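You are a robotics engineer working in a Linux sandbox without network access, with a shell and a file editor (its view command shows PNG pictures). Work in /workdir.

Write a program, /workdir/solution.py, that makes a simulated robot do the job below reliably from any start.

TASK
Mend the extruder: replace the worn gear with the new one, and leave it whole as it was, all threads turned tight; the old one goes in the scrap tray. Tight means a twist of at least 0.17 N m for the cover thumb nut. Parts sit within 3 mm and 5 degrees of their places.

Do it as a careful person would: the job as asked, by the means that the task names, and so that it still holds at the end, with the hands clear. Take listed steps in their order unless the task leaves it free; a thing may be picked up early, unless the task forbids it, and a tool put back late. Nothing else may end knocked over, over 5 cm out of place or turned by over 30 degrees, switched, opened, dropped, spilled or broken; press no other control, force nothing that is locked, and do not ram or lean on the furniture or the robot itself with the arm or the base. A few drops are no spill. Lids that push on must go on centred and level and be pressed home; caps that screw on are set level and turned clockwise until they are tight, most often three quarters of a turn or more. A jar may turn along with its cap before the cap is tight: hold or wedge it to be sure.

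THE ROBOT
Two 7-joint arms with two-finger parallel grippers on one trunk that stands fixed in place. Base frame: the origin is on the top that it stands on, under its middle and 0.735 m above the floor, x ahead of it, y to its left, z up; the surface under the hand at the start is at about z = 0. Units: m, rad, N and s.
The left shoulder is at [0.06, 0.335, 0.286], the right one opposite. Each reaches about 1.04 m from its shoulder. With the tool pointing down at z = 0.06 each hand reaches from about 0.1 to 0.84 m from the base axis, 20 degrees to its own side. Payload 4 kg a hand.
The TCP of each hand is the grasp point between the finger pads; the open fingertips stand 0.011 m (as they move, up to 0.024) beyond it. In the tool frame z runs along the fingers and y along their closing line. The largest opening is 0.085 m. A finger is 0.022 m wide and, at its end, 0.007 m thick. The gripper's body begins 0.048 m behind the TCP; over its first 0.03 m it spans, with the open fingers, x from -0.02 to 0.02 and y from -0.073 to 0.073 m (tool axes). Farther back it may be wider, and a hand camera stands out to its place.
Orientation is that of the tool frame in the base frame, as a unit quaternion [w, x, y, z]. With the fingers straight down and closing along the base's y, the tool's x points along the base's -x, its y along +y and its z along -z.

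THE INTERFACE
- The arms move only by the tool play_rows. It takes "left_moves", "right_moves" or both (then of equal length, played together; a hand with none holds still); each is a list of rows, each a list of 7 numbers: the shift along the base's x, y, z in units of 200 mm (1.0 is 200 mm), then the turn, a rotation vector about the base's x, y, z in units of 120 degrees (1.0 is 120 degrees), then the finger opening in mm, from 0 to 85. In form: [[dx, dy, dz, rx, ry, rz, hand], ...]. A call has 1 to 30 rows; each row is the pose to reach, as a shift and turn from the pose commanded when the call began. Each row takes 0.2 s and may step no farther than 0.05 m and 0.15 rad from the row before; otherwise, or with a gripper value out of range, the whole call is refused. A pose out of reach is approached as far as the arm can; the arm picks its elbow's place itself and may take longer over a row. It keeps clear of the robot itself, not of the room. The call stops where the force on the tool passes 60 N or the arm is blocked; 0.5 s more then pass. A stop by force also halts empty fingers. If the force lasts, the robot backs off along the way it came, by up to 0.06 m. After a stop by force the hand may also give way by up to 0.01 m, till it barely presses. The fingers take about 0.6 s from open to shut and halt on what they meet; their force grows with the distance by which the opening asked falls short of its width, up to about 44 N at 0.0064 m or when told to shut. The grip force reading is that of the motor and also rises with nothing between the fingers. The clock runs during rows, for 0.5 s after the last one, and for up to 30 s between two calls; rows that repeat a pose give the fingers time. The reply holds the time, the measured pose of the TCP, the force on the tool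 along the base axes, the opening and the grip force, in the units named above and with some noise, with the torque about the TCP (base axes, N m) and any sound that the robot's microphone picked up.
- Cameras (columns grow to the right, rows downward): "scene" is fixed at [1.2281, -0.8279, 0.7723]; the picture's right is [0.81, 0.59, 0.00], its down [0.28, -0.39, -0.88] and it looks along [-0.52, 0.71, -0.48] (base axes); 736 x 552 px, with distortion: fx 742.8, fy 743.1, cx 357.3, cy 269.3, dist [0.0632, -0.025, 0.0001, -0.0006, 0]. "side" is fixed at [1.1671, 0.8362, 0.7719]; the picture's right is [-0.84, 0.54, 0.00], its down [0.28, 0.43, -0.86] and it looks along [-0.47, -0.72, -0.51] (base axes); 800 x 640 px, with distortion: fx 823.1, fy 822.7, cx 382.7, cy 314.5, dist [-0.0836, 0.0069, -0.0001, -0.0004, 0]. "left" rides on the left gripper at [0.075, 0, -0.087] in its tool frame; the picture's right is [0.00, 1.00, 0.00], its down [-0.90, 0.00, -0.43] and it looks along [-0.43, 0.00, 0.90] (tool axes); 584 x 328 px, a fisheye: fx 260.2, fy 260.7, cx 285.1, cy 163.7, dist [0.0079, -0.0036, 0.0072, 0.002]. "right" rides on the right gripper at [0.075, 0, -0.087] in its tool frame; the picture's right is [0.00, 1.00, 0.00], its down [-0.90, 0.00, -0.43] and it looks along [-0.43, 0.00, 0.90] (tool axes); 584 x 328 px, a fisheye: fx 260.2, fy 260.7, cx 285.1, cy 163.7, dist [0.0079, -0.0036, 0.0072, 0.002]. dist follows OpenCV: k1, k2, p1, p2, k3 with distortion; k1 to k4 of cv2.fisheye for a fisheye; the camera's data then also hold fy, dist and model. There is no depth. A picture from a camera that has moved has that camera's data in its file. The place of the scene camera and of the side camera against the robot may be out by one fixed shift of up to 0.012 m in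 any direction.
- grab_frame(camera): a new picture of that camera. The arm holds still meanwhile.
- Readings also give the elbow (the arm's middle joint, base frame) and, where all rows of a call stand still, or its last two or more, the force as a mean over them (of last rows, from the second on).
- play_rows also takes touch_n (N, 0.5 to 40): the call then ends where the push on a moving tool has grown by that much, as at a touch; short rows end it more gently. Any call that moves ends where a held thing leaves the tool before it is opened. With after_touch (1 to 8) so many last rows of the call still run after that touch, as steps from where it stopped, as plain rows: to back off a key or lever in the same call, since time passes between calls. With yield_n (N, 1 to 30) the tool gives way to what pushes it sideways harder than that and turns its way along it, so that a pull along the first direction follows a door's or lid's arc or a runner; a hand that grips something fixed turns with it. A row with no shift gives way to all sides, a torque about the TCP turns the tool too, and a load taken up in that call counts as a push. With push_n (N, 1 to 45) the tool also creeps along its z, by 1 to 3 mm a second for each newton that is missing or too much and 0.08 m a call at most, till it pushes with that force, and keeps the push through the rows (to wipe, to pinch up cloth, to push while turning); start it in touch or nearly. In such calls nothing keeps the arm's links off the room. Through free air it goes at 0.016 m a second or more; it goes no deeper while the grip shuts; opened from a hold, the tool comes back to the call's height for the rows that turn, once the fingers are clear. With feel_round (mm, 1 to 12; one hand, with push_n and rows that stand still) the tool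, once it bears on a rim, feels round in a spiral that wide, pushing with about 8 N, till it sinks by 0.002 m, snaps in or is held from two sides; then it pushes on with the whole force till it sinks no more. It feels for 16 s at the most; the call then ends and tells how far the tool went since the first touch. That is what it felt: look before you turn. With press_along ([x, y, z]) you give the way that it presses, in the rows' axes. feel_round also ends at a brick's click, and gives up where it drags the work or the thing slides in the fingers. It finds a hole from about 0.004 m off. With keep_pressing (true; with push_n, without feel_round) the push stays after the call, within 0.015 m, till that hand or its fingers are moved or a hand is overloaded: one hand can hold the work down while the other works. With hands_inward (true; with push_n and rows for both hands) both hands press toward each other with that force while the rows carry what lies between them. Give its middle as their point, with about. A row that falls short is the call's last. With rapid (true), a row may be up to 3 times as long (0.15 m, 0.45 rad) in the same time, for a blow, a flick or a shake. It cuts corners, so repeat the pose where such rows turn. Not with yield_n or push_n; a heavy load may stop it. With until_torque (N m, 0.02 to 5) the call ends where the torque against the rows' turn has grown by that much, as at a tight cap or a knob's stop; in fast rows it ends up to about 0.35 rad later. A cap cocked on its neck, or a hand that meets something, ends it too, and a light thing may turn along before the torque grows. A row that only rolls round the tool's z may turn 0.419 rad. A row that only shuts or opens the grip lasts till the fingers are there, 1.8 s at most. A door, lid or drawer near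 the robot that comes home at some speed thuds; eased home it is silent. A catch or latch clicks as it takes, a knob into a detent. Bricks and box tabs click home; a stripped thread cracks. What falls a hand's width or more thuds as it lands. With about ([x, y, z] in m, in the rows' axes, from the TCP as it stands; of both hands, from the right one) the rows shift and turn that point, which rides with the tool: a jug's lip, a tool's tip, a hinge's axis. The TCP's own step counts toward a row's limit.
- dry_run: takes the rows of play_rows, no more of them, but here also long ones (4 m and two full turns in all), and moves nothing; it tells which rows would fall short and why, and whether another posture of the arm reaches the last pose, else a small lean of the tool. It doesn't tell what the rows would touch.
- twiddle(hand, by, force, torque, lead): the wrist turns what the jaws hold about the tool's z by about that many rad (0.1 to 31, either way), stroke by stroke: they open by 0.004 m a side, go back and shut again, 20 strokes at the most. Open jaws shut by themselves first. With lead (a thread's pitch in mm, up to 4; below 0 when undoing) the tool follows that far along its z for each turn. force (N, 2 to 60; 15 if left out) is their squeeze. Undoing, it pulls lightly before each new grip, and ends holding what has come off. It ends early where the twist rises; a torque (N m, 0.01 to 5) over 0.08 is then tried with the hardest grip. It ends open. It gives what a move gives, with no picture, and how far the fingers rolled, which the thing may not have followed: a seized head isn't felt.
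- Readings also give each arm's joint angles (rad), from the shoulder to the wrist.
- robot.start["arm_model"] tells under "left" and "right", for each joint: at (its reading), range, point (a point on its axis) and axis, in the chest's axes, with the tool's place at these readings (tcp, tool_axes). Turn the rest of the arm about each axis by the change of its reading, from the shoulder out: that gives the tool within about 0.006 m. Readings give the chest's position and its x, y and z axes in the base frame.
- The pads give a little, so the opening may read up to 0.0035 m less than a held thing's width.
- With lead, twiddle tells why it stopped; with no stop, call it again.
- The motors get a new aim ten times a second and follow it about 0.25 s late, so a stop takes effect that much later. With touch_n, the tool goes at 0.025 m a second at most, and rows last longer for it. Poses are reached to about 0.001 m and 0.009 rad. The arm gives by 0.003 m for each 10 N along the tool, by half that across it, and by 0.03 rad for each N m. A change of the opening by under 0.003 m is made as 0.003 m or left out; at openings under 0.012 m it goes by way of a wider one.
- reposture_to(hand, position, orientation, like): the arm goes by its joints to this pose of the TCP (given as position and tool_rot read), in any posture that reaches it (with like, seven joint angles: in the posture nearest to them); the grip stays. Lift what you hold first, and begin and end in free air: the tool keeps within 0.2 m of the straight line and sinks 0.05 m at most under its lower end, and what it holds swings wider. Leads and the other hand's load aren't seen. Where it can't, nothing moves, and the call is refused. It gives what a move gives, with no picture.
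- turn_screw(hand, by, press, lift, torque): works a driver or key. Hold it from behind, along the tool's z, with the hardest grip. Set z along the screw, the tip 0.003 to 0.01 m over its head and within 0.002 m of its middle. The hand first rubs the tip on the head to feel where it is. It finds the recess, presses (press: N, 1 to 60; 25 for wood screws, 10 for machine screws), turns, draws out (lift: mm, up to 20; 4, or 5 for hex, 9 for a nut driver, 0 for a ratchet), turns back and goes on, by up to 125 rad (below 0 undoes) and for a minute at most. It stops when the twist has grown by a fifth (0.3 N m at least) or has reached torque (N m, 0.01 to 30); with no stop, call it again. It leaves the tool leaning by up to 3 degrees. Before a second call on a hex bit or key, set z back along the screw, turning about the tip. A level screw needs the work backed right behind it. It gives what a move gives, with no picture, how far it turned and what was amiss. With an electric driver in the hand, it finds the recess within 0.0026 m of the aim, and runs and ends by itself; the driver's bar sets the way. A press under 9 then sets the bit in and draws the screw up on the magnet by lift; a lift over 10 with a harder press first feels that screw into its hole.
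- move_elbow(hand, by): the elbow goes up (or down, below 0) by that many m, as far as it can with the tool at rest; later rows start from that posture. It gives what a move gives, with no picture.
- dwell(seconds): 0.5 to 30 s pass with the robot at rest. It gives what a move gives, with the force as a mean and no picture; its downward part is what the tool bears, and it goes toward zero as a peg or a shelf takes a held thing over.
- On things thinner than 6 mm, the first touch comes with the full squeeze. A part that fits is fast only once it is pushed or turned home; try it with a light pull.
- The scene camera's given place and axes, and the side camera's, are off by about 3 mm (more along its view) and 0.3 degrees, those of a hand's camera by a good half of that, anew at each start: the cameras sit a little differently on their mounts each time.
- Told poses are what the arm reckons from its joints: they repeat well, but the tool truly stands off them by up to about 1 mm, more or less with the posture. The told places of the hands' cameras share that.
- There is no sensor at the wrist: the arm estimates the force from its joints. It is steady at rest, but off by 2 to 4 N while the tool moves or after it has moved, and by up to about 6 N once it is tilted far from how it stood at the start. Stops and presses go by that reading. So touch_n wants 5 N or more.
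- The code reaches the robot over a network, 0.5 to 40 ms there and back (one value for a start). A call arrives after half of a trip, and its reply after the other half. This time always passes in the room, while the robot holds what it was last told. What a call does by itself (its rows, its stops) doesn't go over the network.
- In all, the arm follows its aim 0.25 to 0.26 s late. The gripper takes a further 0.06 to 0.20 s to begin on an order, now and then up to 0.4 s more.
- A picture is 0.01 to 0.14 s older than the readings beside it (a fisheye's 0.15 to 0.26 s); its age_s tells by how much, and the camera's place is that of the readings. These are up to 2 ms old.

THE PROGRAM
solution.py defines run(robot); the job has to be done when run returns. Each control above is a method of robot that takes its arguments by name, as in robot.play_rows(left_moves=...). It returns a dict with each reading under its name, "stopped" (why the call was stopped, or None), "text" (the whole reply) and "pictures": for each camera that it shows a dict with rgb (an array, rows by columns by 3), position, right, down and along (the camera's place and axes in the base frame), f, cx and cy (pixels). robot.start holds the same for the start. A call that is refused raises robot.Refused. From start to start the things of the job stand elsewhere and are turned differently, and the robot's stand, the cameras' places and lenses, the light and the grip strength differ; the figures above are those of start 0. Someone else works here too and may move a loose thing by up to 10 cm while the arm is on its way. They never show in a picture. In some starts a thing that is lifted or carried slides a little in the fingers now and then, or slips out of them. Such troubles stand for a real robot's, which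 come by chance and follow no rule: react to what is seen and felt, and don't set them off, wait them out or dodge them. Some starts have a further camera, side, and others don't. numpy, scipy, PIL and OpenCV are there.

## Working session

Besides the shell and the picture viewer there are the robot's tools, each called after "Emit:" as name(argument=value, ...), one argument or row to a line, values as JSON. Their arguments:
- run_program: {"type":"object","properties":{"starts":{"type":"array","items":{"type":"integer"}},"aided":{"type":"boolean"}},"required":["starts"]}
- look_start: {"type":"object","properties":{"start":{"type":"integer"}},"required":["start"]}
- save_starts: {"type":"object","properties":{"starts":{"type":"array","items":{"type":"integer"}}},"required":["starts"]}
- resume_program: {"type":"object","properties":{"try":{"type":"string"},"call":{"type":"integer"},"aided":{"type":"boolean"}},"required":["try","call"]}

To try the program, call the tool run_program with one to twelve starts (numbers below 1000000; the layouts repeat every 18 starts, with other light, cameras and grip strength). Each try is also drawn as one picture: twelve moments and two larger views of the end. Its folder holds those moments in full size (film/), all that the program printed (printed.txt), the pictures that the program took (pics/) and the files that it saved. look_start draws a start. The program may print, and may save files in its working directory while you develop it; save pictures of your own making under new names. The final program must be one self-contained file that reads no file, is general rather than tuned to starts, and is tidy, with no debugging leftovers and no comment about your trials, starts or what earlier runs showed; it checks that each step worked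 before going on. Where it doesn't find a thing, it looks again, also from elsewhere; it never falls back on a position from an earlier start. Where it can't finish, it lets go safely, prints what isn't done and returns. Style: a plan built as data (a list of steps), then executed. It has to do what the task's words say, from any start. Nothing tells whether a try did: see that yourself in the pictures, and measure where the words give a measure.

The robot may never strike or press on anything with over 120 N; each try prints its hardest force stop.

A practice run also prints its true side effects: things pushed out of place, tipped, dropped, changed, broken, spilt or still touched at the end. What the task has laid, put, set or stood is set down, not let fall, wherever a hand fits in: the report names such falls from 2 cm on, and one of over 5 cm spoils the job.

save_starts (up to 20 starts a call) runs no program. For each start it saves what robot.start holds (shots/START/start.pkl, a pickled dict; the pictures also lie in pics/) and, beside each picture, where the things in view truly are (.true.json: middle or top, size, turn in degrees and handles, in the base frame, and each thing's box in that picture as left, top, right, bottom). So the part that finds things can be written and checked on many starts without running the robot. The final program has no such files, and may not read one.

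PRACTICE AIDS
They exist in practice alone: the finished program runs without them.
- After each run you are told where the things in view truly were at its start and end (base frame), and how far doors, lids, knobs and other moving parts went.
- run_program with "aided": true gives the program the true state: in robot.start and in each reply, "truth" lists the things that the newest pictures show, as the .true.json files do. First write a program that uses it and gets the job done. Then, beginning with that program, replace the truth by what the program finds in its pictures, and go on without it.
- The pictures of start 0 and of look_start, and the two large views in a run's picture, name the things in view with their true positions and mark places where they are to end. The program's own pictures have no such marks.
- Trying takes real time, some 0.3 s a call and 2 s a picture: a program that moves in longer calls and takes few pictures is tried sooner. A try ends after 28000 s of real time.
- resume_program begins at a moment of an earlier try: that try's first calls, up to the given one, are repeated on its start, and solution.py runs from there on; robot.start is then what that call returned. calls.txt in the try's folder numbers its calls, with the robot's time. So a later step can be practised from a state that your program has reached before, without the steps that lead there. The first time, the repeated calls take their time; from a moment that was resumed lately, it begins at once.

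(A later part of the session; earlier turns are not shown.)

```bash
cd /workdir; cat src/e_job.py
```

```text
# ---------------------------------------------------------------- the job

HOVER = 45 * MM
CLOSE_HEIGHT = 0.152
TWISTS = (0, -90 * DEG, 180 * DEG)      # turns of the hand that put its camera on different sides
STROKE = 2 * WRIST_RANGE
TIGHT = 0.25            # N m, with a margin over the 0.17 asked for


class Job:
    def __init__(self, robot):
        self.start_pictures = robot.start["pictures"]
        readings = dict(robot.start)
        self.right, self.left = Arm(robot, "right", readings), Arm(robot, "left", readings)
        self.arms = {"right": self.right, "left": self.left}
        self.things = job_things()
        self.frame = None       # the extruder's pose
        self.white = {}         # how each camera shows the grey board
        self.taken = []         # places on the board that turned out not to be free

    # -- the room on the board

    def set_frame(self, frame):
        self.frame = frame
        for thing in self.things.values():
            if thing.seated:
                thing.pose = frame @ thing.seat

    def off_board(self, pose):
        return box_distance(self.frame.inverse().place(pose.p), BOARD_HALF)

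    def in_tray(self, pose, margin=0.0):
        tray = self.things["tray"].pose
        half = TRAY.outline.points.max(axis=0)
        return tray is not None and box_distance(tray.inverse().place(pose.p), half) < -margin

    def floor_under(self, pose):
        """The height at which a thing would stand here."""
        return BOARD_TOP * (self.off_board(pose) < 0) + TRAY_FLOOR * self.in_tray(pose)

    def loose_blocks(self, thing):
        return [block_of(other.kind, other.pose) for other in self.things.values()
                if other is not thing and other.pose and not other.seated and not other.lost]

    def blocks(self, thing):
        """All that may be in this thing's way."""
        fixed = [Block(self.frame @ block.pose, block.half) for block in FIXTURES]
        return fixed + self.loose_blocks(thing)

    def free_place(self, arm, next_arm):
        """A near, clear place for what the arm holds, from which the next arm can take it."""
        thing, kind = arm.held, arm.held.kind
        blocks, rest = self.blocks(thing) + self.taken, self.frame @ COVER_REST
        outline = np.c_[kind.outline.points, np.zeros(len(kind.outline.points))][::2]
        if kind is COVER:
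            for place in (rest, rest @ upright(0, -15 * MM)):
                if (clearance(place.raised(COVER.height).place(outline), blocks) > 8 * MM
                        and next_arm.stretch(place) < REACH):
                    return place
        blocks.append(block_of(COVER, rest))
        yaw = min((0, np.pi) if kind.period > np.pi else (0,),
                  key=lambda yaw: arm.strain(self.frame @ upright(yaw=yaw) @ arm.grip.inverse()))
        limit = BOARD_HALF - np.abs(kind.outline.points).max(axis=0) - 10 * MM
        places = [self.frame @ upright(x, y, BOARD_TOP, yaw)
                  for x in np.arange(-limit[0], limit[0], 0.01)
                  for y in np.arange(-limit[1], limit[1], 0.01)]
        lean = 80 * MM if kind.swings else 0
        places = [place for place in places if not self.in_tray(place)
                  and max(arm.stretch(place), next_arm.stretch(place) + lean) < REACH - 10 * MM]
        grasp = kind.grasps[0]
        hands = [grasp.hand]
        if kind.swings:
            hands += self.easiest_swing(next_arm, kind, places[0])
        gripper = np.concatenate([hand.place(gripper_shape(grasp.opening)) for hand in hands])
        room, hand_room = (clearance(np.array([place.place(shape) for place in places]), blocks)
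                           for shape in (outline, gripper))
        start = arm.aim.at_height(BOARD_TOP)
        ways = np.linspace([start.p] * len(places), [place.p for place in places], 12, axis=1)
        costs = ([place.apart(start) for place in places]
                 - 30 * (np.minimum(room, 30 * MM) + np.minimum(hand_room, 15 * MM))
                 - 2 * np.minimum(clearance(ways, self.loose_blocks(thing)), 40 * MM))
        return places[np.argmin(costs)]

    def hand_poses(self, arm, kind, pose, *grips):
        """The poses of the hand that go with the part at this pose, the easiest first."""
        return sorted((pose @ turned @ grip.inverse() for grip in grips for turned in kind.turns),
                      key=arm.strain)

    def easiest_swing(self, arm, kind, pose):
        """The hand's two poses, in the frame of a fallen part, that turn it best at this pose."""
        swings = [[turned @ hand for hand in swing]
                  for swing in kind.swings for turned in kind.turns]
        return min(swings, key=lambda swing: arm.strain(pose @ swing[0]))

    def roomiest(self, arm, thing, hands, opening):
        """The first of these poses that leaves the gripper room, and how much room that is."""
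        hands = [hand for hand in hands if abs(arm.wrist_for(hand)) < 2.4] or hands
        shape = gripper_shape(opening)
        room = clearance(np.array([hand.place(shape) for hand in hands]), self.blocks(thing))
        best = np.argmax(np.minimum(room, 12 * MM))
        return hands[best], room[best]

    def best_grasp(self, arm, thing):
        """The grasp and the hand's pose for a loose thing: the fitting one, if there is room."""
        options, grasps = [], thing.kind.grasps
        for grasp in (*grasps, grasps[0].leaning(25 * DEG), grasps[0].leaning(-25 * DEG)):
            grips = [(grasp.hand @ upright(yaw=yaw)).inverse() for yaw in (0, np.pi)]
            hands = self.hand_poses(arm, thing.kind, thing.pose.levelled(), *grips)
            options.append((grasp, *self.roomiest(arm, thing, hands, grasp.opening)))
        return max(options, key=lambda option: min(option[2], 3 * MM))

    # -- looking

    def view_of(self, camera, picture):
        if self.frame and camera not in self.white:
            grid = np.mgrid[-1:1:15j, -1:1:30j].reshape(2, -1).T * (BOARD_HALF - 10 * MM)
            grey = View(picture).grey_of(self.frame.place(np.c_[grid, [BOARD_TOP] * len(grid)]))
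            if grey is not None:
                self.white[camera] = grey
        arm = self.arms.get(camera)
        return View(picture, self.white.get(camera, np.median(picture["rgb"])),
                    arm.pose.R @ arm.camera_shift if arm else 0.0)

    def look(self, camera):
        picture = self.right.call("grab_frame", camera=camera)["pictures"][camera]
        return self.view_of(camera, picture)

    def fixed_views(self):
        for arm in self.arms.values():
            arm.stand_by()
        yield from (self.look(camera) for camera in self.start_pictures if camera not in self.arms)

    def look_down_on(self, arm, place, height, twist=0.0):
        """A picture from a hand that is as nearly over the place as it reaches."""
        hand = upright(*place.p[:2], height, arm.easy_yaw + twist) @ upright(20 * MM)
        hand = arm.within(REACH - 15 * MM, hand)
        wrist = arm.wrist_for(hand)
        self.clear_way_for(arm)
        arm.travel(hand @ upright(yaw=np.clip(wrist, -2.2, 2.2) - wrist))
        return self.look(arm.side)

    def may_lie(self, thing, pose, view, far):
        """Whether a likeness that the view shows here, far from where expected or not, counts."""
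        colour, points = thing.kind.colour, pose.p[None]
        if self.off_board(pose) > (0 if colour is BROWN else 0.04):     # the table is brown too
            return False
        if colour is DARK and not view.shows_plainly(pose):
            return False
        if colour is DARK and far:      # nothing dark may stand in the line of sight either
            points = np.r_[points, np.linspace(pose.raised(thing.kind.height).p, view.position, 60)]
        return thing.kind is TRAY or clearance(points, self.blocks(thing)) > 4 * MM

    def likely_places(self, view, thing, centre, reach):
        rough = view.candidates(thing.postures[0], centre, reach)
        return list(islice((pose for pose in rough
                            if self.may_lie(thing, pose, view, max(reach) > 0.03)), 4))

    def spot(self, view, thing, centre, reach):
        """Notes the pose of an upright thing if the view shows it within reach of centre."""
        kind = thing.kind
        seen = view.clearest(kind, self.likely_places(view, thing, centre, reach))
        if seen is None:
            return False
        if kind is COVER:
            seen = view.fit(COVER, seen, [6 * MM, 6 * MM, 11 * MM, 7 * DEG, 0, 2 * DEG], seen.R)
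        elif kind is not TRAY:
            seen = seen.at_height(self.floor_under(seen))
        thing.pose, thing.lost = seen, False
        return True

    def examine(self, thing, rough):
        """Notes how a part that may have fallen over lies, if views from three sides show it."""
        arm, rough = self.arm_for(rough), rough.at_height(self.floor_under(rough))
        views = [self.look_down_on(arm, rough, TRAVEL_HEIGHT, twist) for twist in TWISTS]
        if thing.postures[0] is IDLER:      # either end may be the handle
            starts, swivel = [rough, rough @ upright(19 * MM, yaw=np.pi)], 20 * DEG
        else:
            starts, swivel = [rough], np.pi
        score, kind, pose = max((fit_posture(views, kind, start, swivel * (kind.period > 0))
                                 for kind in thing.postures for start in starts),
                                key=lambda fit: fit[0])
        if score < 0.57 or not self.may_lie(thing, pose, views[0], far=False):
            return False
        thing.kind, thing.pose, thing.lost = kind, pose, False
        return True

    def search(self, thing):
        """Looks for a loose thing from one viewpoint after another."""
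        def views():
            if thing.kind in (NEW_GEAR, TRAY):
                yield from self.fixed_views()
            near = [thing.pose] if thing.pose else []
            corners = [self.frame @ upright(x, y) for y in (-0.15, 0.15) for x in (-0.07, 0.07)]
            for places in (near, corners):
                for twist in TWISTS:
                    for place in places:
                        yield self.look_down_on(self.arm_for(place), place, 0.2, twist)

        thing.lost, examined = True, []
        board = self.frame.raised(BOARD_TOP), BOARD_HALF + 0.03
        for view in views():
            if thing.pose is None or not thing.postures[0].falls:
                if self.spot(view, thing, *board):
                    return
                continue
            for place in self.likely_places(view, thing, *board)[:2]:
                if all(place.apart(other) > 10 * MM for other in examined):
                    examined.append(place)
                    if self.examine(thing, place):
                        return
        raise Setback(f"the {thing.name} is nowhere to be seen")

    def follow(self, thing, view=None):
        """Finds a loose thing again, in this view if it can. Tells if it was as expected."""
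        kind, before = thing.kind, thing.pose.levelled()
        if kind.swings:
            found = self.examine(thing, before)
        else:
            found = any(self.spot(view, thing, before, (reach, reach)) for reach in (0.02, 0.11))
        if not found:
            self.search(thing)
        return thing.kind is kind and thing.pose.apart(before) < 3 * MM

    def missing_from_seat(self, thing):
        """Looks whether a coloured part is in its seat. Of a dark one the fingers tell better."""
        kind, seat = thing.postures[0], self.frame @ thing.seat
        if kind.colour is DARK:
            return False
        view = self.look_down_on(self.right, seat, TRAVEL_HEIGHT)
        seen = view.fit(kind, seat, [2 * MM, 2 * MM, 0, 0, 0, 2 * DEG if kind.period else 0])
        return view.match(kind, seen, share=0.5) < 0.5

    def grip_seen(self, arm, view, depth):
        """The held part's pose in the hand, no farther than depth above or below the last."""
        kind, hand = arm.held.kind, arm.pose
        turns = [0, 5 * DEG, 6 * DEG] if kind.period else [0, 0, 0]
        seen = view.fit(kind, hand @ arm.grip, [8 * MM, 4 * MM, depth] + turns, hand.R)
        return hand.inverse() @ seen

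    def check_grip(self, arm):
        """Measures the part in the fingers anew; of a coloured one that has slid, the depth too."""
        view = self.look(arm.side)
        grip = self.grip_seen(arm, view, 0)
        if arm.held.kind.colour is not DARK and grip.apart(arm.grip) > 0.8 * MM:
            grip = self.grip_seen(arm, view, 6 * MM)
        arm.grip = grip

    # -- handling

    def arm_for(self, pose, wished=None):
        """The wished arm or the right one if it reaches this pose well, else the nearer one."""
        arm = wished or self.right
        if arm.stretch(pose) < REACH:
            return arm
        return min(self.arms.values(), key=lambda arm: arm.stretch(pose))

    def clear_way_for(self, arm):
        (self.left if arm is self.right else self.right).stand_by()

    def hover_over(self, thing, wished):
        """Follows a loose thing till it lies at rest under a hand; tells how to grasp it."""
        if thing.lost:
            self.search(thing)
        for _ in range(8):
            arm, before = self.arm_for(thing.pose, wished), thing.pose.levelled()
            grasp, hand, room = self.best_grasp(arm, thing)
            if grasp.leans:     # then it is the wrist that has to be within reach
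                arm = self.arm_for(hand @ upright(z=0.3), arm)
                grasp, hand, room = self.best_grasp(arm, thing)
            self.clear_way_for(arm)
            above = hand.raised(HOVER) if room > 0 else hand.at_height(TRAVEL_HEIGHT)
            arm.travel(above, grasp.opening)
            if self.follow(thing, self.look(arm.side)):
                if room < -3 * MM:
                    raise Setback(f"there is no room for the fingers round the {thing.name}")
                return arm, grasp, thing.pose.levelled() @ before.inverse() @ hand
        raise Setback(f"the {thing.name} does not keep still")

    def take_loose(self, thing, wished):
        arm, grasp, hand = self.hover_over(thing, wished)
        tips = hand.place(np.array([[x, 0, -finger_length(grasp.width)]
                                    for x in (-FINGER_HALF_WIDTH, FINGER_HALF_WIDTH)]))
        hand = hand.raised(max(self.floor_under(hand) + MM - tips[:, 2].min(), 0))
        self.clear_way_for(arm)
        arm.travel(hand.raised(HOVER), grasp.opening)
        if arm.feel_down(hand, 0, 7, gently_from=0) > 3 * MM:
            raise Setback(f"the fingers came down on something beside the {thing.name}")
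        if not arm.close_on(grasp):
            raise Setback(f"the fingers did not get hold of the {thing.name}")
        if thing.kind is NUT:   # its ribs make it tip as the fingers shut; the board levels it
            arm.move(hand.raised(-12 * MM), 2 * MM)
        arm.held, arm.grasp, arm.grip = thing, grasp, arm.pose.inverse() @ thing.pose
< truncated lines 295-310 >
...{thing.name}")
        for hand in swing:
            arm.glide(hand.raised(30 * MM))
        arm.feel_down(swing[1], 3 * MM, 7)
        arm.set_jaws(grasp.opening)
        arm.glide(swing[1].raised(HOVER))
        self.follow(thing)

    def take_seated(self, thing):
        arm, kind, grasp = self.right, thing.kind, thing.kind.grasps[0]
        self.clear_way_for(arm)
        hand = self.hand_poses(arm, kind, thing.pose, grasp.hand.inverse())[0]
        arm.travel(hand.raised(30 * MM), grasp.opening)
        if kind is NUT:
            self.unscrew(thing, hand)
        else:
            arm.feel_down(hand, 0, 8, gently_from=0)
            self.close_on_seated(thing)
            arm.relax()
        arm.held, arm.grasp, arm.grip = thing, grasp, grasp.hand.inverse()
        free_height = hand.p[2] + kind.lead_in + 5 * MM
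        for _ in range(3):
            if not arm.move(arm.aim.at_height(free_height), 4 * MM, touch_n=20):
                thing.seated = False
                return arm.rise()
            arm.relax()
        arm.held = None
        raise Setback(f"the {thing.name} sticks in its seat")

    def close_on_seated(self, thing):
        if not self.right.close_on(thing.kind.grasps[0]):
            thing.seated, thing.lost, thing.pose = False, True, thing.pose.at_height(BOARD_TOP)
            raise Setback(f"the {thing.name} is not in its seat")

    def take(self, thing, arm):
        """Gets the thing into this hand, upright and held for fitting, by way of the board."""
        for _ in range(6):
            if thing.seated:
                self.take_seated(thing)
            elif not (self.left.held or self.right.held):
                self.take_loose(thing, arm)
            holder = self.left if self.left.held else self.right
            if holder is arm and arm.grasp is thing.postures[0].grasps[0] and not thing.kind.swings:
                return
            self.set_down(holder, self.free_place(holder, arm))
            if thing.kind.swings:
                self.turn_over(arm, thing)
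        raise Setback(f"the {arm.side} hand does not get a proper hold of the {thing.name}")

    def set_down(self, arm, place):
        thing = arm.held
        self.clear_way_for(arm)
        hands = self.hand_poses(arm, thing.kind, place, arm.grip)
        hand = self.roomiest(arm, thing, hands, arm.grasp.opening)[0]
        hand = hand if arm.grasp.leans else hand.levelled()
        arm.travel(hand.raised(40 * MM))
        if arm.feel_down(hand, 12 * MM, 6) > 12 * MM:
            self.taken.append(block_of(thing.kind, place.raised(25 * MM)))
            raise Setback(f"something is in the way of the {thing.name}")
        thing.pose = (arm.pose @ arm.grip).at_height(place.p[2])
        arm.let_go()
        arm.glide(hand.raised(HOVER))
        self.follow(thing, self.look(arm.side))

    def park(self, arm):
        self.set_down(arm, self.free_place(arm, arm))

    def line_up(self, thing, change):
        """Holds the part just over its seat, by what the camera shows of it in the fingers."""
        arm, kind, seat = self.right, thing.kind, self.frame @ thing.seat

        def seated_hand():
            if kind.period or kind.teeth:
                return self.hand_poses(arm, kind, seat, arm.grip)[0]
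            hand = upright(yaw=arm.easy_yaw - 90 * DEG * (kind is NUT))
            return Pose(seat.p - hand.place(arm.grip.p), hand.R)

        self.clear_way_for(arm)
        arm.travel(seated_hand().levelled().at_height(TRAVEL_HEIGHT))
        self.check_grip(arm)
        hand = seated_hand() @ change
        arm.glide(hand.raised(kind.lead_in + 4 * MM))
        return hand

    def insert(self, thing, goes_in):
        """Tries the part in its seat, a little differently each time, and lets go once it is in."""
        arm, kind = self.right, thing.postures[0]
        self.take(thing, arm)
        half_tooth = np.pi / kind.teeth if kind.teeth else 0
        for change in (upright(), upright(yaw=half_tooth), upright(2.5 * MM), upright(-2.5 * MM)):
            hand = self.line_up(thing, change)
            if goes_in(hand):
                thing.seated, thing.pose = True, self.frame @ thing.seat
                return arm.let_go()
            arm.move(arm.aim.at_height(hand.p[2] + kind.lead_in + 4 * MM), 4 * MM)
        self.park(arm)
        if self.things["cover"].seated:
            self.check_cover()
        else:
            self.check_posts()
        raise Setback(f"the {thing.name} did not go into its seat")

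    # -- the thumb nuts

    def unscrew(self, nut, hand):
        """Turns the nut back, stroke by stroke, till it comes along with a light pull."""
        arm, opening = self.right, NUT.grasps[0].opening - 5 * MM
        arm.roll(-WRIST_RANGE - arm.wrist)
        arm.feel_down(upright(*hand.p, arm.aim.yaw), 0, 8, gently_from=0)
        for _ in range(14):
            self.close_on_seated(nut)
            arm.roll(STROKE)
            nut.undone += STROKE
            if arm.tug():
                return
            risen = min(nut.undone / (2 * np.pi) * PITCH, NUT.lead_in - MM)
            arm.roll(-STROKE, opening, at=hand.raised(risen))
        raise Setback(f"the {nut.name} does not come undone")

    def catch_thread(self, hand):
        """Sets the nut on its stud and gives it a short turn. Tells whether the thread holds it."""
        arm, believed = self.right, self.right.grip
        arm.feel_down(hand.raised(STUD_TIP), 5 * MM, 6)
        arm.relax()
        arm.move(arm.aim.at_height(arm.pose.p[2] - 2 * MM), MM)
        slid = arm.pose.p[2] - hand.p[2] - STUD_TIP
        if abs(slid) > 1.2 * MM:
            arm.grip = believed.raised(-np.clip(slid, -3.5 * MM, 3.5 * MM))
        self.check_grip(arm)
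        if arm.grip.apart(believed) > 1.5 * MM:     # off its stud, it must not be turned
            return False
        axis = upright(*believed.p)
        arm.move(arm.aim @ axis @ upright(yaw=-60 * DEG) @ axis.inverse())
        arm.move(arm.aim.at_height(arm.pose.p[2]))
        return not arm.tug()

    def screw_down(self, nut, hand):
        """Long strokes run the nut down; short ones that measure the twist make it tight."""
        arm, opening, resisted = self.right, NUT.grasps[0].opening - 5 * MM, False
        for _ in range(30):
            if nut.undone > 0 and not resisted:
                arm.roll(WRIST_RANGE - arm.wrist, opening, at=hand)
                self.close_on_seated(nut)
                start = arm.pose.yaw
                stopped = arm.roll(-STROKE, until_torque=TIGHT)
                nut.undone -= (start + 0.3 - arm.pose.yaw) % (2 * np.pi) - 0.3
                if not stopped:
                    continue
            arm.roll(1.0 - arm.wrist, opening, at=hand)
            rolled, resisted = arm.twiddle(3.0, TIGHT)
            nut.undone -= rolled
            if resisted and rolled < 0.4:
                return
        raise Setback(f"the {nut.name} does not come tight")

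    # -- the steps of the plan

    def spread_arms(self):
        for arm in self.arms.values():
            arm.unwind()

    def find_extruder(self):
        arm = self.right

        def views():
            yield from self.fixed_views()
            for y in (-0.25, -0.05, 0.1):
                yield self.look_down_on(arm, upright(0.53, y), 0.3)

        height = self.things["cover"].seat.p[2]
        for view in views():
            rough = view.find(COVER, upright(0.55, 0, height), (0.25, 0.4))
            if rough:
                close = self.look_down_on(arm, rough, TRAVEL_HEIGHT)
                cover = close.find(COVER, rough, (0.03, 0.03))
                if cover:
                    return self.measure_extruder(cover)
        raise Setback("the extruder is nowhere to be seen")

    def measure_extruder(self, cover):
        """Views from several turns of the wrist give both its pose and the camera's true place."""
        arm = self.right
        arm.camera_shift = np.zeros(3)
        arm.glide(upright(*cover.p[:2], CLOSE_HEIGHT, arm.easy_yaw))
        views, hands, covers = [], [], []
        for quarter in (0, -1, -2):
            arm.roll(wrap(arm.easy_yaw + quarter * np.pi / 2 - arm.aim.yaw))
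            arm.glide(arm.aim)
            views.append(self.look("right"))
            hands.append(arm.pose)
            covers.append(views[-1].fit(COVER, cover, [8 * MM, 8 * MM, 8 * MM, 0, 0, 3 * DEG]))
            if views[-1].match(COVER, covers[-1]) < 0.3:
                raise Setback("the extruder's cover is not seen clearly")
        system = np.concatenate([np.c_[np.eye(2), -hand.R[:2, :2]] for hand in hands])
        seen = np.array([pose.p for pose in covers])
        shift = np.linalg.lstsq(system, seen[:, :2].ravel(), rcond=None)[0][2:]
        arm.camera_shift = np.r_[shift, cover.p[2] - seen[:, 2].mean()]
        centre = covers[0].p + hands[0].R @ arm.camera_shift
        frames = [upright(*centre[:2], 0, covers[0].yaw + yaw) for yaw in (0, np.pi)]
        handle = self.things["idler"].seat.place(np.array([[0.039, 0, IDLER.height]]))
        self.set_frame(max(frames, key=lambda frame: sum(
            view.sample(view.cues(RED)[0], frame.place(handle))[0] for view in views)))
        for camera, picture in self.start_pictures.items():
            self.view_of(camera, picture)

    def check_cover(self):
        """The cover lies flat only if all under it is home. It also shows if the body has crept."""
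        cover = self.things["cover"].pose
        self.right.travel(upright(*cover.p[:2], CLOSE_HEIGHT, self.right.easy_yaw), WIDEST)
        view = self.look("right")
        seen = view.find(COVER, cover, (0.02, 0.02))
        lifted = seen and view.fit(COVER, seen, [5 * MM, 5 * MM, 8 * MM, 0, 0, 2 * DEG])
        if seen is None or abs(lifted.p[2] - cover.p[2]) > 2.5 * MM:
            raise Setback("the cover does not lie in its place")
        self.set_frame(seen.at_height(0))
        return view

    def check_posts(self):
        """While the cover is off, the tops of its posts show if the body has crept."""
        tops = self.frame @ self.things["cover"].seat
        view = self.look_down_on(self.right, tops, TRAVEL_HEIGHT)
        seen = view.fit(POST_TOPS, tops, [8 * MM, 8 * MM, 0, 0, 0, 5 * DEG])
        if view.match(POST_TOPS, seen, share=0.5) > 0.5:
            self.set_frame(seen.at_height(0))

    def inspect(self):
        view = self.check_cover()
        for thing in self.things.values():
            if thing.kind is NUT and view.match(NUT, thing.pose, share=0.5) < 0.3:
                raise Setback(f"the {thing.name} is not seen in its seat")

    def remove(self, thing):
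        if thing.seated or self.right.held:
            self.take(thing, self.right)
            self.park(self.right)
        else:
            self.search(thing)

    def scrap(self, gear):
        tray = self.things["tray"]
        for _ in range(6):
            arm = self.arm_for(tray.pose)
            self.take(gear, arm)
            if self.follow(tray, self.look_down_on(arm, tray.pose, 0.19)):
                break
        else:
            raise Setback("the tray does not keep still")
        self.set_down(arm, tray.pose.raised(TRAY_FLOOR))
        self.follow(tray, self.look_down_on(arm, tray.pose, 0.19))
        if not self.in_tray(gear.pose, 15 * MM):
            raise Setback("the worn gear is not in the tray")

    def install(self, thing):
        arm, kind = self.right, thing.postures[0]
        self.insert(thing, lambda hand: arm.feel_down(hand, 5 * MM, 8, kind.lead_in) < 4 * MM)
        arm.move(arm.aim.raised(35 * MM), 10 * MM)
        if kind is COVER:
            self.check_cover()
        elif self.missing_from_seat(thing):
            raise Setback(f"the {thing.name} is not seen in its seat")

    def start_thread(self, nut):
        self.insert(nut, self.catch_thread)

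    def tighten(self, nut):
        arm, grasp = self.right, NUT.grasps[0]
        if arm.held or not nut.seated:
            self.start_thread(nut)
        hand = upright(*(nut.pose @ grasp.hand).p, arm.aim.yaw).raised(MM)
        if arm.aim.apart(hand) > 8 * MM:
            arm.travel(hand.raised(30 * MM), grasp.opening)
        arm.feel_down(hand, 0, 8, gently_from=0)
        self.screw_down(nut, hand)
        arm.rise()
        if nut.undone > 2.5 * STROKE:
            nut.undone = 0.0
            self.take(nut, arm)
            raise Setback(f"the {nut.name} went tight before it was down")

    # -- between the steps

    def recover(self):
        """Frees and lifts the hands. A part that slipped over its seat may have dropped into it."""
        for arm in self.arms.values():
            if arm.held is None and arm.jaws == 0:
                arm.set_jaws(np.clip(arm.opening + 12 * MM, 30 * MM, WIDEST))
            if arm.cramped:
                arm.unwind()
            arm.rise()
        for thing in self.things.values():
            if thing.lost and thing.pose and thing.seat and thing.pose.p[2] > 0.06:
                seat = self.frame @ thing.seat
                if thing.pose.apart(seat) < 10 * MM and not self.missing_from_seat(thing):
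                    thing.seated, thing.lost, thing.pose = True, False, seat

    def withdraw(self):
        for arm in self.arms.values():
            if arm.held:
                self.park(arm)
        for arm in self.arms.values():
            arm.stand_by()


PLAN = [
    (Job.spread_arms, None),
    (Job.find_extruder, None),
    (Job.search, "new gear"),
    (Job.search, "tray"),
    (Job.remove, "first nut"),
    (Job.check_cover, None),
    (Job.remove, "second nut"),
    (Job.check_cover, None),
    (Job.remove, "cover"),
    (Job.remove, "bearing"),
    (Job.remove, "idler"),
    (Job.scrap, "worn gear"),
    (Job.install, "new gear"),
    (Job.install, "idler"),
    (Job.install, "bearing"),
    (Job.install, "cover"),
    (Job.start_thread, "first nut"),
    (Job.tighten, "first nut"),
    (Job.check_cover, None),
    (Job.start_thread, "second nut"),
    (Job.tighten, "second nut"),
    (Job.inspect, None),
]
TRIES = 7


def describe(step):
    action, name = step
    return f"{action.__name__.replace('_', ' ')} {name or ''}".strip()


def carry_out(job, step, troubles):
    action, name = step
    for attempt in range(TRIES):
        try:
            if attempt:
                job.recover()
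            action(job, *[job.things[name]] if name else [])
            return True
        except troubles as trouble:
            print(f"{describe(step)}: {trouble}")
    return False


def run(robot):
    job = Job(robot)
    troubles = (Setback, robot.Refused)
    left_to_do = list(PLAN)
    while left_to_do and carry_out(job, left_to_do[0], troubles):
        left_to_do.pop(0)
    carry_out(job, (Job.recover, None), troubles)
    carry_out(job, (Job.withdraw, None), troubles)
    print("Not done: " + ", ".join(map(describe, left_to_do)) if left_to_do else
          "The extruder is whole again with its new gear, and the worn gear is in the tray.")
```

```bash
cd /workdir; cat src/d_arm.py; sed -n 290,313p src/e_job.py
```

```text
# ---------------------------------------------------------------- moving

class Setback(Exception):
    """A step did not work out and has to be tried again."""


FINGERS_DOWN = np.diag([-1.0, 1.0, -1.0])
TRAVEL_HEIGHT = 0.168
WAITING_HEIGHT = 0.35
REACH = 0.675
WRIST_RANGE = 2.55
ELBOW_UP = [0.0, 0.2, 0.0, 1.6, 0.0, 1.3, 1.5]      # joint angles that are far from all limits


def gripper_shape(opening):
    """Points on the fingers, links, body, wrist and camera, and on the camera's line of sight."""
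    half, tips = opening / 2, -finger_length(opening) - 2 * MM
    sides = [(0.011, half, tips), (0.011, half + 0.013, tips), (0.014, half + 0.022, 0.005),
             (0.020, half + 0.032, 0.028), (0.030, 0.030, 0.080), (0.065, 0.020, 0.078)]
    points = [(x * i, y * j, z) for x, y, z in sides for i in (-1, 0, 1) for j in (-1, 1)]
    camera = [(-0.097, -0.02, 0.080), (-0.097, 0.02, 0.080), (-0.025, 0, 0.03), (-0.04, 0, 0.06)]
    wrist = [(0.045 * i, 0.045 * j, z) for i in (-1, 1) for j in (-1, 0, 1) for z in (0.13, 0.17)]
    return np.array(points + camera + wrist)


class Arm:
    """One arm, moved by absolute poses of its hand."""

    def __init__(self, robot, side, readings):
        self.robot, self.side, self.readings = robot, side, readings
        model = readings["arm_model"][side]
        self.shoulder = np.add(readings["chest position"], model["point"][1])
        self.wrist_sense = -np.sign(np.dot(model["axis"][6], model["tool_axes"][2]))
        self.easy_yaw = np.sign(self.shoulder[1]) * 90 * DEG    # the camera toward the other arm
        self.camera_shift = np.zeros(3)
        self.cramped = False    # a joint has come to its end
        self.held = None        # the thing in the fingers
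        self.grasp = None       # how it was taken
        self.grip = None        # its pose in the hand's frame
        self.jaws = min(self.opening, WIDEST)
        self.aim, self.landings = self.pose, 1

    @property
    def pose(self):
        w, x, y, z = self.readings[self.side + "_tool_rot"]
        return Pose(np.array(self.readings[self.side + "_position"]),
                    Rotation.from_quat([x, y, z, w]).as_matrix() @ FINGERS_DOWN)

    @property
    def opening(self):
        return self.readings[self.side + "_opening"]

    @property
    def wrist(self):
        """The last joint's angle, counted anticlockwise from above."""
        return self.wrist_sense * self.readings[self.side + "_joint angles"][6]

    @property
    def waiting_pose(self):
        return upright(0.43, 1.1 * self.shoulder[1], WAITING_HEIGHT, self.easy_yaw)

    def stretch(self, pose):
        return np.hypot(*(pose.p - self.shoulder)[:2])

    def within(self, reach, pose):
        """The pose, drawn in toward the shoulder if it lies farther out than that."""
        excess = max(1 - reach / self.stretch(pose), 0)
        return Pose(pose.p - (pose.p - self.shoulder) * [excess, excess, 0], pose.R)

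    def wrist_for(self, pose):
        """About where the wrist would stand with the hand at this pose."""
        here, there = self.aim.p - self.shoulder, pose.p - self.shoulder
        swing = np.arctan2(there[1], there[0]) - np.arctan2(here[1], here[0])
        return wrap(self.wrist + pose.yaw - self.aim.yaw - swing)

    def strain(self, pose):
        """How awkward this pose of the hand is."""
        return abs(wrap(pose.yaw - self.easy_yaw)) + 10 * max(abs(self.wrist_for(pose)) - 2.3, 0)

    def call(self, control, **arguments):
        reply = getattr(self.robot, control)(**arguments)
        self.readings.update(reply)
        return reply

    def play(self, steps, **options):
        """Plays rows of (shift, rotation vector, opening) and returns why they stopped."""
        rows = [[*map(float, shift / 0.2), *map(float, spin / (120 * DEG)), float(jaws / MM)]
                for shift, spin, jaws in steps]
        reply = self.call("play_rows", **{self.side + "_moves": rows}, **options)
        shift, spin, self.jaws = steps[-1]
        fell_short = "out of reach" in reply["text"]
        if reply["stopped"] and "touch_n" in options and not spin.any():
            part = (self.pose.p - self.aim.p) @ shift / (shift @ shift)
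            self.aim = Pose(self.aim.p + part * shift, self.aim.R)
        elif reply["stopped"] or fell_short:
            self.aim, self.landings = self.pose, 1
        else:
            self.aim = Pose(self.aim.p + shift, turn(spin) @ self.aim.R)
        gone = "left the tool" in reply["text"]
        if self.held and (gone or self.opening < 0.6 * self.grasp.width):
            thing, self.held = self.held, None
            thing.pose, thing.seated, thing.lost = self.pose @ self.grip, False, True
            raise Setback(f"the {thing.name} slipped out of the fingers")
        if fell_short:
            self.cramped = True
            raise Setback(f"the {self.side} hand could not reach its aim")
        return reply["stopped"]

    def move(self, target, step=0.04, **options):
        """A straight move that ends at rest. Returns why it stopped early, if it did."""
        while True:
            shift = target.p - self.aim.p
            spin = Rotation.from_matrix(target.R @ self.aim.R.T).as_rotvec()
            if "touch_n" in options and np.linalg.norm(spin) < 0.01:
                spin = np.zeros(3)
            count = int(np.ceil(max(np.linalg.norm(shift) / step, np.linalg.norm(spin) / 0.14, 1)))
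            parts = [min(i / count, 1) for i in range(1, min(count + 1, 30) + 1)]
            stopped = self.play([(shift * t, spin * t, self.jaws) for t in parts], **options)
            if stopped or parts[-1] == 1:
                return stopped

    def glide(self, target):
        """A move through free air. Each landing tells a little better where the arm aims."""
        if self.move(target):
            raise Setback(f"the {self.side} hand met something on its way")
        error = self.pose.p - self.aim.p
        self.landings = 1 if np.linalg.norm(error) > 2 * MM else min(self.landings + 1, 4)
        spin = Rotation.from_matrix(self.pose.R @ self.aim.R.T).as_rotvec()
        self.aim = Pose(self.aim.p + error / self.landings, turn(spin / self.landings) @ self.aim.R)

    def roll(self, angle, jaws=None, at=None, **options):
        """Sets the fingers, rights the hand at a place close by, then rolls it about its axis."""
        jaws = self.jaws if jaws is None else jaws
        hand = self.aim if at is None else upright(*at.p, self.aim.yaw)
        count, still = int(np.ceil(abs(angle) / 0.4)), np.zeros(3)
        if at is not None:
            self.jaws = jaws
            self.play([(still, still, jaws)])
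            self.move(hand)
        steps = [(still, hand.R[:, 2] * angle * i / max(count, 1), jaws) for i in range(count + 1)]
        return self.play(steps, **options)

    def set_jaws(self, opening):
        self.play([(np.zeros(3), np.zeros(3), opening)] * 2)

    def close_on(self, grasp):
        """Shuts the fingers and tells whether they found what the grasp is meant for."""
        self.set_jaws(0)
        return abs(self.opening - grasp.width) < 2.5 * MM

    def let_go(self):
        self.held = None
        self.set_jaws(self.grasp.opening)

    def rise(self, height=TRAVEL_HEIGHT):
        if self.aim.p[2] < height - 2 * MM:
            self.glide(self.aim.levelled().at_height(height))

    def travel(self, target, jaws=None):
        """Up, across and down to the target, turning the way that the wrist allows."""
        far = self.aim.apart(target) > 8 * MM or abs(wrap(target.yaw - self.aim.yaw)) > 15 * DEG
        if far:
            self.rise()
        self.jaws = self.jaws if jaws is None else jaws
        if far:
            roll = self.wrist_for(target) - self.wrist
            if abs(roll) > 1.2 and self.roll(roll):
                raise Setback(f"the {self.side} hand met something on its way")
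            if target.p[2] < TRAVEL_HEIGHT - 2 * MM:
                self.glide(target.at_height(TRAVEL_HEIGHT))
        self.glide(target)

    def stand_by(self):
        if self.aim.apart(self.waiting_pose) > 0.02:
            self.travel(self.waiting_pose)

    def unwind(self):
        """Goes to the waiting pose by the joints, into a posture that leaves them all room."""
        if self.aim.p[2] < (0.25 if self.cramped else WAITING_HEIGHT - 0.02):
            self.rise()
            self.glide(self.within(0.58, self.aim.levelled()).at_height(WAITING_HEIGHT))
        self.cramped = False
        x, y, z, w = Rotation.from_matrix(self.waiting_pose.R @ FINGERS_DOWN).as_quat().tolist()
        try:
            self.call("reposture_to", hand=self.side, position=self.waiting_pose.p.tolist(),
                      orientation=[w, x, y, z], like=ELBOW_UP)
            self.aim, self.landings = self.pose, 1
        except self.robot.Refused:
            self.stand_by()

    def feel_down(self, target, beyond, force, gently_from=10 * MM):
        """Sinks to the target or a little beyond, by touch. Returns how far above it that ended."""
        for _ in range(3):
            before, stopped = self.pose.p[2], None
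            if before - target.p[2] > gently_from + 5 * MM:
                stopped = self.move(target.raised(gently_from), 5 * MM, touch_n=force)
            if not stopped and self.aim.p[2] - target.p[2] + beyond > 0.1 * MM:
                stopped = self.move(target.raised(-beyond), 2 * MM, touch_n=force)
            if not stopped or self.pose.p[2] - target.p[2] < 2 * MM or before - self.pose.p[2] < MM:
                break
        return self.pose.p[2] - target.p[2]

    def relax(self):
        """Takes the sideways strain off something that the fingers hold in its seat."""
        strain = (self.pose.p - self.aim.p) * [1, 1, 0]
        if np.linalg.norm(strain) > 0.5 * MM:
            self.move(Pose(self.aim.p + 1.3 * strain, self.aim.R))

    def tug(self):
        """Pulls lightly on the nut in the fingers and tells whether it came along."""
        start, height = self.aim, self.pose.p[2]
        self.move(start.raised(5 * MM), 2.5 * MM)
        if self.pose.p[2] - height > 3.6 * MM:
            return True
        self.move(start, 5 * MM)
        return False

    def twiddle(self, angle, torque):
        """Screws on in short strokes. Returns how far, and whether that torque was reached."""
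        reply = self.call("twiddle", hand=self.side, by=angle, force=20, torque=torque,
                          lead=PITCH / MM)
        self.aim, self.landings, self.jaws = self.pose, 1, self.opening
        return abs(reply["fingers rolled"]), "torque asked" in (reply["stopped"] or "")
        if not arm.close_on(grasp):
            raise Setback(f"the fingers did not get hold of the {thing.name}")
        if thing.kind is NUT:   # its ribs make it tip as the fingers shut; the board levels it
            arm.move(hand.raised(-12 * MM), 2 * MM)
        arm.held, arm.grasp, arm.grip = thing, grasp, arm.pose.inverse() @ thing.pose
        arm.glide(hand.raised(30 * MM))
        if thing.kind.details:
            arm.grip = self.grip_seen(arm, self.look(arm.side), 0)
        arm.rise()

    def turn_over(self, arm, thing):
        """Gives a fallen part a quarter turn toward upright, between two leans of the hand."""
        grasp = thing.kind.grasps[0]
        swing = [thing.pose @ hand for hand in self.easiest_swing(arm, thing.kind, thing.pose)]
        shape = np.concatenate([hand.place(gripper_shape(grasp.opening)) for hand in swing])
        if clearance(shape, self.blocks(thing)) < 0:
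            raise Setback(f"there is no room to turn the {thing.name} over")
        self.clear_way_for(arm)
        arm.travel(swing[0].raised(HOVER), grasp.opening)
        if arm.feel_down(swing[0], 0, 7) > 4 * MM or not arm.close_on(grasp):
            raise Setback(f"the fingers did not get hold of the fallen {thing.name}")
        for hand in swing:
            arm.glide(hand.raised(30 * MM))
        arm.feel_down(swing[1], 3 * MM, 7)
```

```bash
cd /workdir; dev/lg 031_start2027 0 70 200; head -20 runs/031_start2027/printed.txt
```

```text
STEP spread arms call 0
  #1 r glide  (462.2 -285.9 350.6) yaw0.3 F(-0 1 -1) Tz-0.12 o=85.1/0 w=2.47 ez=0.64 
  #2 r spread_arms<carry_out {'hand': 'right', 'position': [0.43, -0.36751000000000006, 0.35], 'orientation': [0.0, 0.7071067811865475, 0.7071067811865477, 0.0], 'like': [0.0, 0.2, 0.0, 1.6, 0.0, 1.3,
  #3 l glide  (450.2 92.5 350.6) yaw0.0 F(2 1 -1) Tz-0.12 o=85.1/0 w=-2.42 ez=0.67 
  #4 l spread_arms<carry_out {'hand': 'left', 'position': [0.43, 0.36872000000000005, 0.35], 'orientation': [0.0, -0.7071067811865475, 0.7071067811865477, 0.0], 'like': [0.0, 0.2, 0.0, 1.6, 0.0, 1.3, 
STEP find extruder call 4
  #5 PIC p001 scene
  #6 r glide  (564.5 -90.8 167.4) yaw-90.0 F(-2 0 4) Tz-0.01 o=85.1/0 w=1.06 ez=0.60 
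  #7 PIC p002 right
  #8 r glide  (567.4 -70.7 151.8) yaw-90.2 F(-2 -3 0) Tz-0.08 o=85.1/0 w=1.02 ez=0.59 
  #9 r roll<measure_extruder  (567.3 -70.9 152.1) yaw-90.1 F(-2 -3 0) Tz-0.07 o=85.1/0 w=1.03 ez=0.59 
  #10 r glide  (567.3 -70.9 152.0) yaw-90.1 F(-2 -3 0) Tz-0.07 o=85.1/0 w=1.03 ez=0.59 
  #11 PIC p003 right
  #12 r roll<measure_extruder  (567.2 -70.5 151.9) yaw179.9 F(-2 -0 2) Tz0.01 o=85.1/0 w=0.07 ez=0.53 
  #13 r glide  (567.4 -70.9 152.0) yaw180.0 F(-2 -1 3) Tz0.03 o=85.1/0 w=0.07 ez=0.53 
  #14 PIC p004 right
  #15 r roll<measure_extruder  (566.8 -71.0 152.4) yaw89.7 F(-2 0 -0) Tz-0.11 o=85.1/0 w=-1.37 ez=0.48 
  #16 r glide  (567.0 -71.1 152.4) yaw90.0 F(-2 0 0) Tz-0.13 o=85.1/0 w=-1.37 ez=0.48 
  #17 PIC p005 right
    = measure_extruder (568.7 -72.0 0.0) yaw0.2 shift (1.05 1.72 2.31) white {'scene': array([113.995865, 125.57565 , 126.74984 ], dtype=float32), 'right': array([105.03169, 112.80356, 112.90067], dty
STEP search new gear call 17
  #18 r glide  (567.1 -71.0 168.1) yaw90.0 F(-2 1 -0) Tz-0.25 o=85.1/0 w=-1.38 ez=0.48 
  #19 r roll<travel  (567.7 -71.1 168.2) yaw-57.6 tilt0.5 F(-1 -0 -1) Tz-0.11 o=85.1/0 w=1.18 ez=0.54 
  #20 r glide  (429.8 -367.6 350.5) yaw-90.2 F(-1 0 2) Tz-0.17 o=85.1/0 w=1.35 ez=0.69 
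  #21 PIC p006 scene
    = spot new gear r330 (464.7 -121.5 11.0) yaw2.9 m0.86
STEP search tray call 21
  #22 PIC p007 scene
    = spot tray r330 (536.8 111.8 11.0) yaw62.0 m1.00
STEP remove first nut call 22
  #23 r glide  (568.9 -123.6 167.5) yaw-90.1 F(-0 2 -2) Tz-0.13 o=38.5/0 w=0.73 ez=0.57 
  #24 r glide  (569.0 -124.1 156.5) yaw-89.6 F(-1 0 0) Tz-0.14 o=38.5/0 w=0.73 ez=0.56 
  #25 r roll<unscrew  (569.3 -124.1 157.1) yaw82.3 F(-0 0 -1) Tz-0.14 o=38.5/0 w=-1.50 ez=0.54 
  #26 r feel_down {8} (568.6 -124.0 126.7) yaw82.6 F(-1 1 3) Tz-0.10 o=38.5/0 w=-1.48 ez=0.53 
    = feel_down short 0.2
  #27 r set_jaws<close_on  (568.7 -124.0 126.9) yaw82.6 F(-0 1 4) Tz-0.10 o=24.4/40 w=-1.48 ez=0.53 
  #28 r roll<unscrew  (570.7 -122.1 130.2) yaw15.1 tilt0.8 F(-3 4 4) Tz-0.10 o=24.4/40 w=2.33 ez=0.49 
  #29 r tug  (570.7 -122.2 130.2) yaw15.1 tilt0.7 F(-0 5 -4) Tz-0.10 o=24.4/40 w=2.33 ez=0.49 
  #30 r tug  (570.7 -122.2 130.2) yaw15.1 tilt0.8 F(-3 3 4) Tz-0.09 o=24.4/40 w=2.33 ez=0.49 
    = tug False
  #31 r roll<unscrew  (570.8 -122.1 130.3) yaw15.3 tilt0.7 F(-1 -0 0) Tz-0.03 o=33.2/0 w=2.34 ez=0.49 
  #32 r roll  (568.9 -124.0 127.6) yaw14.8 F(-2 -1 1) Tz-0.10 o=33.2/0 w=2.33 ez=0.49 
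  #33 r roll<unscrew  (568.9 -123.9 127.6) yaw82.3 F(-1 -0 -1) Tz0.04 o=33.2/0 w=-1.45 ez=0.52 
  #34 r set_jaws<close_on  (568.6 -123.9 127.4) yaw82.3 F(-2 -2 -0) Tz0.03 o=24.9/39 w=-1.45 ez=0.52 
  #35 r roll<unscrew  (571.0 -122.2 131.1) yaw14.9 tilt0.9 F(-2 2 3) Tz-0.12 o=24.9/40 w=2.33 ez=0.49 
  #36 r tug  (571.0 -122.2 131.1) yaw14.9 tilt0.8 F(0 4 -5) Tz-0.13 o=24.9/40 w=2.33 ez=0.49 
  #37 r tug  (571.0 -122.2 131.1) yaw14.9 tilt0.8 F(-1 2 2) Tz-0.11 o=24.9/40 w=2.33 ez=0.49 
    = tug False
  #38 r roll<unscrew  (568.6 -124.1 127.0) yaw14.6 F(-1 -2 0) Tz-0.08 o=33.7/0 w=2.33 ez=0.49 
  #39 r roll  (568.7 -123.8 128.3) yaw14.6 F(-1 -2 1) Tz-0.10 o=33.7/0 w=2.33 ez=0.49 
  #40 r roll<unscrew  (568.8 -123.4 128.6) yaw82.1 F(-1 -2 1) Tz-0.02 o=33.7/0 w=-1.45 ez=0.52 
  #41 r set_jaws<close_on  (568.6 -124.5 127.8) yaw82.1 F(0 -0 2) Tz-0.16 o=24.4/40 w=-1.45 ez=0.52 
  #42 r roll<unscrew  (570.4 -122.3 131.6) yaw15.1 tilt0.5 F(1 4 6) Tz-0.09 o=24.4/40 w=2.34 ez=0.49 
  #43 r tug  (570.4 -122.3 131.6) yaw15.1 F(1 4 -2) Tz-0.04 o=24.4/40 w=2.34 ez=0.49 
  #44 r tug  (570.4 -122.4 131.6) yaw15.1 F(-1 2 7) Tz-0.06 o=24.4/40 w=2.34 ez=0.49 
    = tug False
  #45 r roll<unscrew  (570.4 -122.4 131.6) yaw15.3 F(-1 -2 2) Tz-0.10 o=33.2/0 w=2.35 ez=0.49 
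  #46 r roll  (569.1 -124.6 129.2) yaw14.8 F(-1 0 2) Tz-0.06 o=33.2/0 w=2.33 ez=0.49 
  #47 r roll<unscrew  (568.6 -124.1 129.2) yaw82.1 F(-4 0 1) Tz0.00 o=33.2/0 w=-1.45 ez=0.52 
  #48 r set_jaws<close_on  (568.6 -124.1 128.8) yaw82.3 F(-4 1 2) Tz0.03 o=24.0/40 w=-1.45 ez=0.52 
  #49 r roll<unscrew  (571.3 -122.1 132.6) yaw14.9 tilt0.7 F(-1 3 4) Tz-0.12 o=24.0/40 w=2.35 ez=0.50 
  #50 r tug  (571.3 -122.2 132.6) yaw14.9 tilt0.6 F(1 4 -4) Tz-0.10 o=24.0/39 w=2.35 ez=0.50 
  #51 r tug  (571.3 -122.2 132.6) yaw14.9 tilt0.6 F(-1 3 4) Tz-0.10 o=24.0/39 w=2.35 ez=0.50 
    = tug False
  #52 r roll<unscrew  (571.3 -122.2 132.6) yaw15.1 tilt0.6 F(-3 1 1) Tz-0.08 o=34.1/0 w=2.35 ez=0.50 
  #53 r roll  (568.3 -124.2 129.4) yaw14.6 F(0 0 2) Tz-0.10 o=34.1/0 w=2.34 ez=0.50 
  #54 r roll<unscrew  (568.7 -123.4 129.7) yaw82.1 F(-2 -0 1) Tz-0.03 o=34.1/0 w=-1.41 ez=0.50 
  #55 r set_jaws<close_on  (568.7 -123.9 129.6) yaw82.1 F(-3 1 2) Tz-0.10 o=24.4/40 w=-1.41 ez=0.50 
  #56 r roll<unscrew  (570.9 -122.4 133.2) yaw14.8 tilt0.8 F(-2 1 4) Tz-0.04 o=24.4/40 w=2.39 ez=0.51 
  #57 r tug  (570.9 -122.4 133.2) yaw14.8 tilt0.6 F(1 3 -4) Tz-0.05 o=24.4/40 w=2.38 ez=0.51 
  #58 r tug  (570.8 -122.4 133.2) yaw14.8 tilt0.7 F(-1 1 4) Tz-0.05 o=24.4/40 w=2.38 ez=0.51 
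    = tug False
  #59 r roll<unscrew  (570.9 -122.4 133.2) yaw15.1 tilt0.7 F(-2 -1 1) Tz0.00 o=33.2/0 w=2.39 ez=0.51 
  #60 r roll  (568.3 -124.2 131.0) yaw14.5 F(-0 0 3) Tz-0.01 o=33.2/0 w=2.38 ez=0.51 
  #61 r roll<unscrew  (568.4 -123.7 130.9) yaw82.5 F(-1 1 2) Tz-0.14 o=33.2/0 w=-1.46 ez=0.52 
  #62 r set_jaws<close_on  (568.2 -123.9 130.8) yaw82.5 F(-2 1 2) Tz-0.15 o=24.9/39 w=-1.46 ez=0.53 
  #63 r roll<unscrew  (571.2 -122.5 134.3) yaw14.8 tilt0.5 F(-1 2 4) Tz-0.09 o=24.9/40 w=2.40 ez=0.52 
  #64 r tug  (571.2 -122.5 134.3) yaw14.8 tilt0.5 F(2 4 -4) Tz-0.08 o=24.9/40 w=2.40 ez=0.52 
  #65 r tug  (571.2 -122.5 134.3) yaw14.8 tilt0.5 F(-0 2 3) Tz-0.07 o=24.9/40 w=2.40 ez=0.52 
    = tug False
  #66 r roll<unscrew  (571.3 -122.5 134.3) yaw14.9 F(-2 -0 -0) Tz-0.04 o=33.7/0 w=2.41 ez=0.52 
  #67 r roll  (568.9 -124.4 131.2) yaw14.5 F(-2 -0 -0) Tz-0.13 o=33.7/0 w=2.40 ez=0.52 
  #68 r roll<unscrew  (568.5 -124.0 131.5) yaw82.5 F(0 -1 2) Tz-0.03 o=33.7/0 w=-1.41 ez=0.50 
  #69 r set_jaws<close_on  (568.5 -124.1 131.4) yaw82.5 F(1 -1 1) Tz-0.05 o=24.4/40 w=-1.41 ez=0.50 
  #70 r roll<unscrew  (570.9 -122.6 134.8) yaw14.9 tilt0.6 F(-2 -1 3) Tz-0.17 o=24.4/40 w=2.40 ez=0.52 
remove first nut: the first nut does not come undone
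remove first nut: the first nut is not in its seat
check cover: the cover does not lie in its place
remove second nut: the second nut does not come undone
start thread first nut: there is no room for the fingers round the first nut
tighten first nut: the first nut does not come undone
tighten first nut: the first nut went tight before it was down
tighten first nut: the first nut did not go into its seat
tighten first nut: the first nut is not in its seat
tighten first nut: the first nut is nowhere to be seen
tighten first nut: the first nut is nowhere to be seen
tighten first nut: the first nut is nowhere to be seen
Not done: tighten first nut, check cover, start thread second nut, tighten second nut, inspect
```

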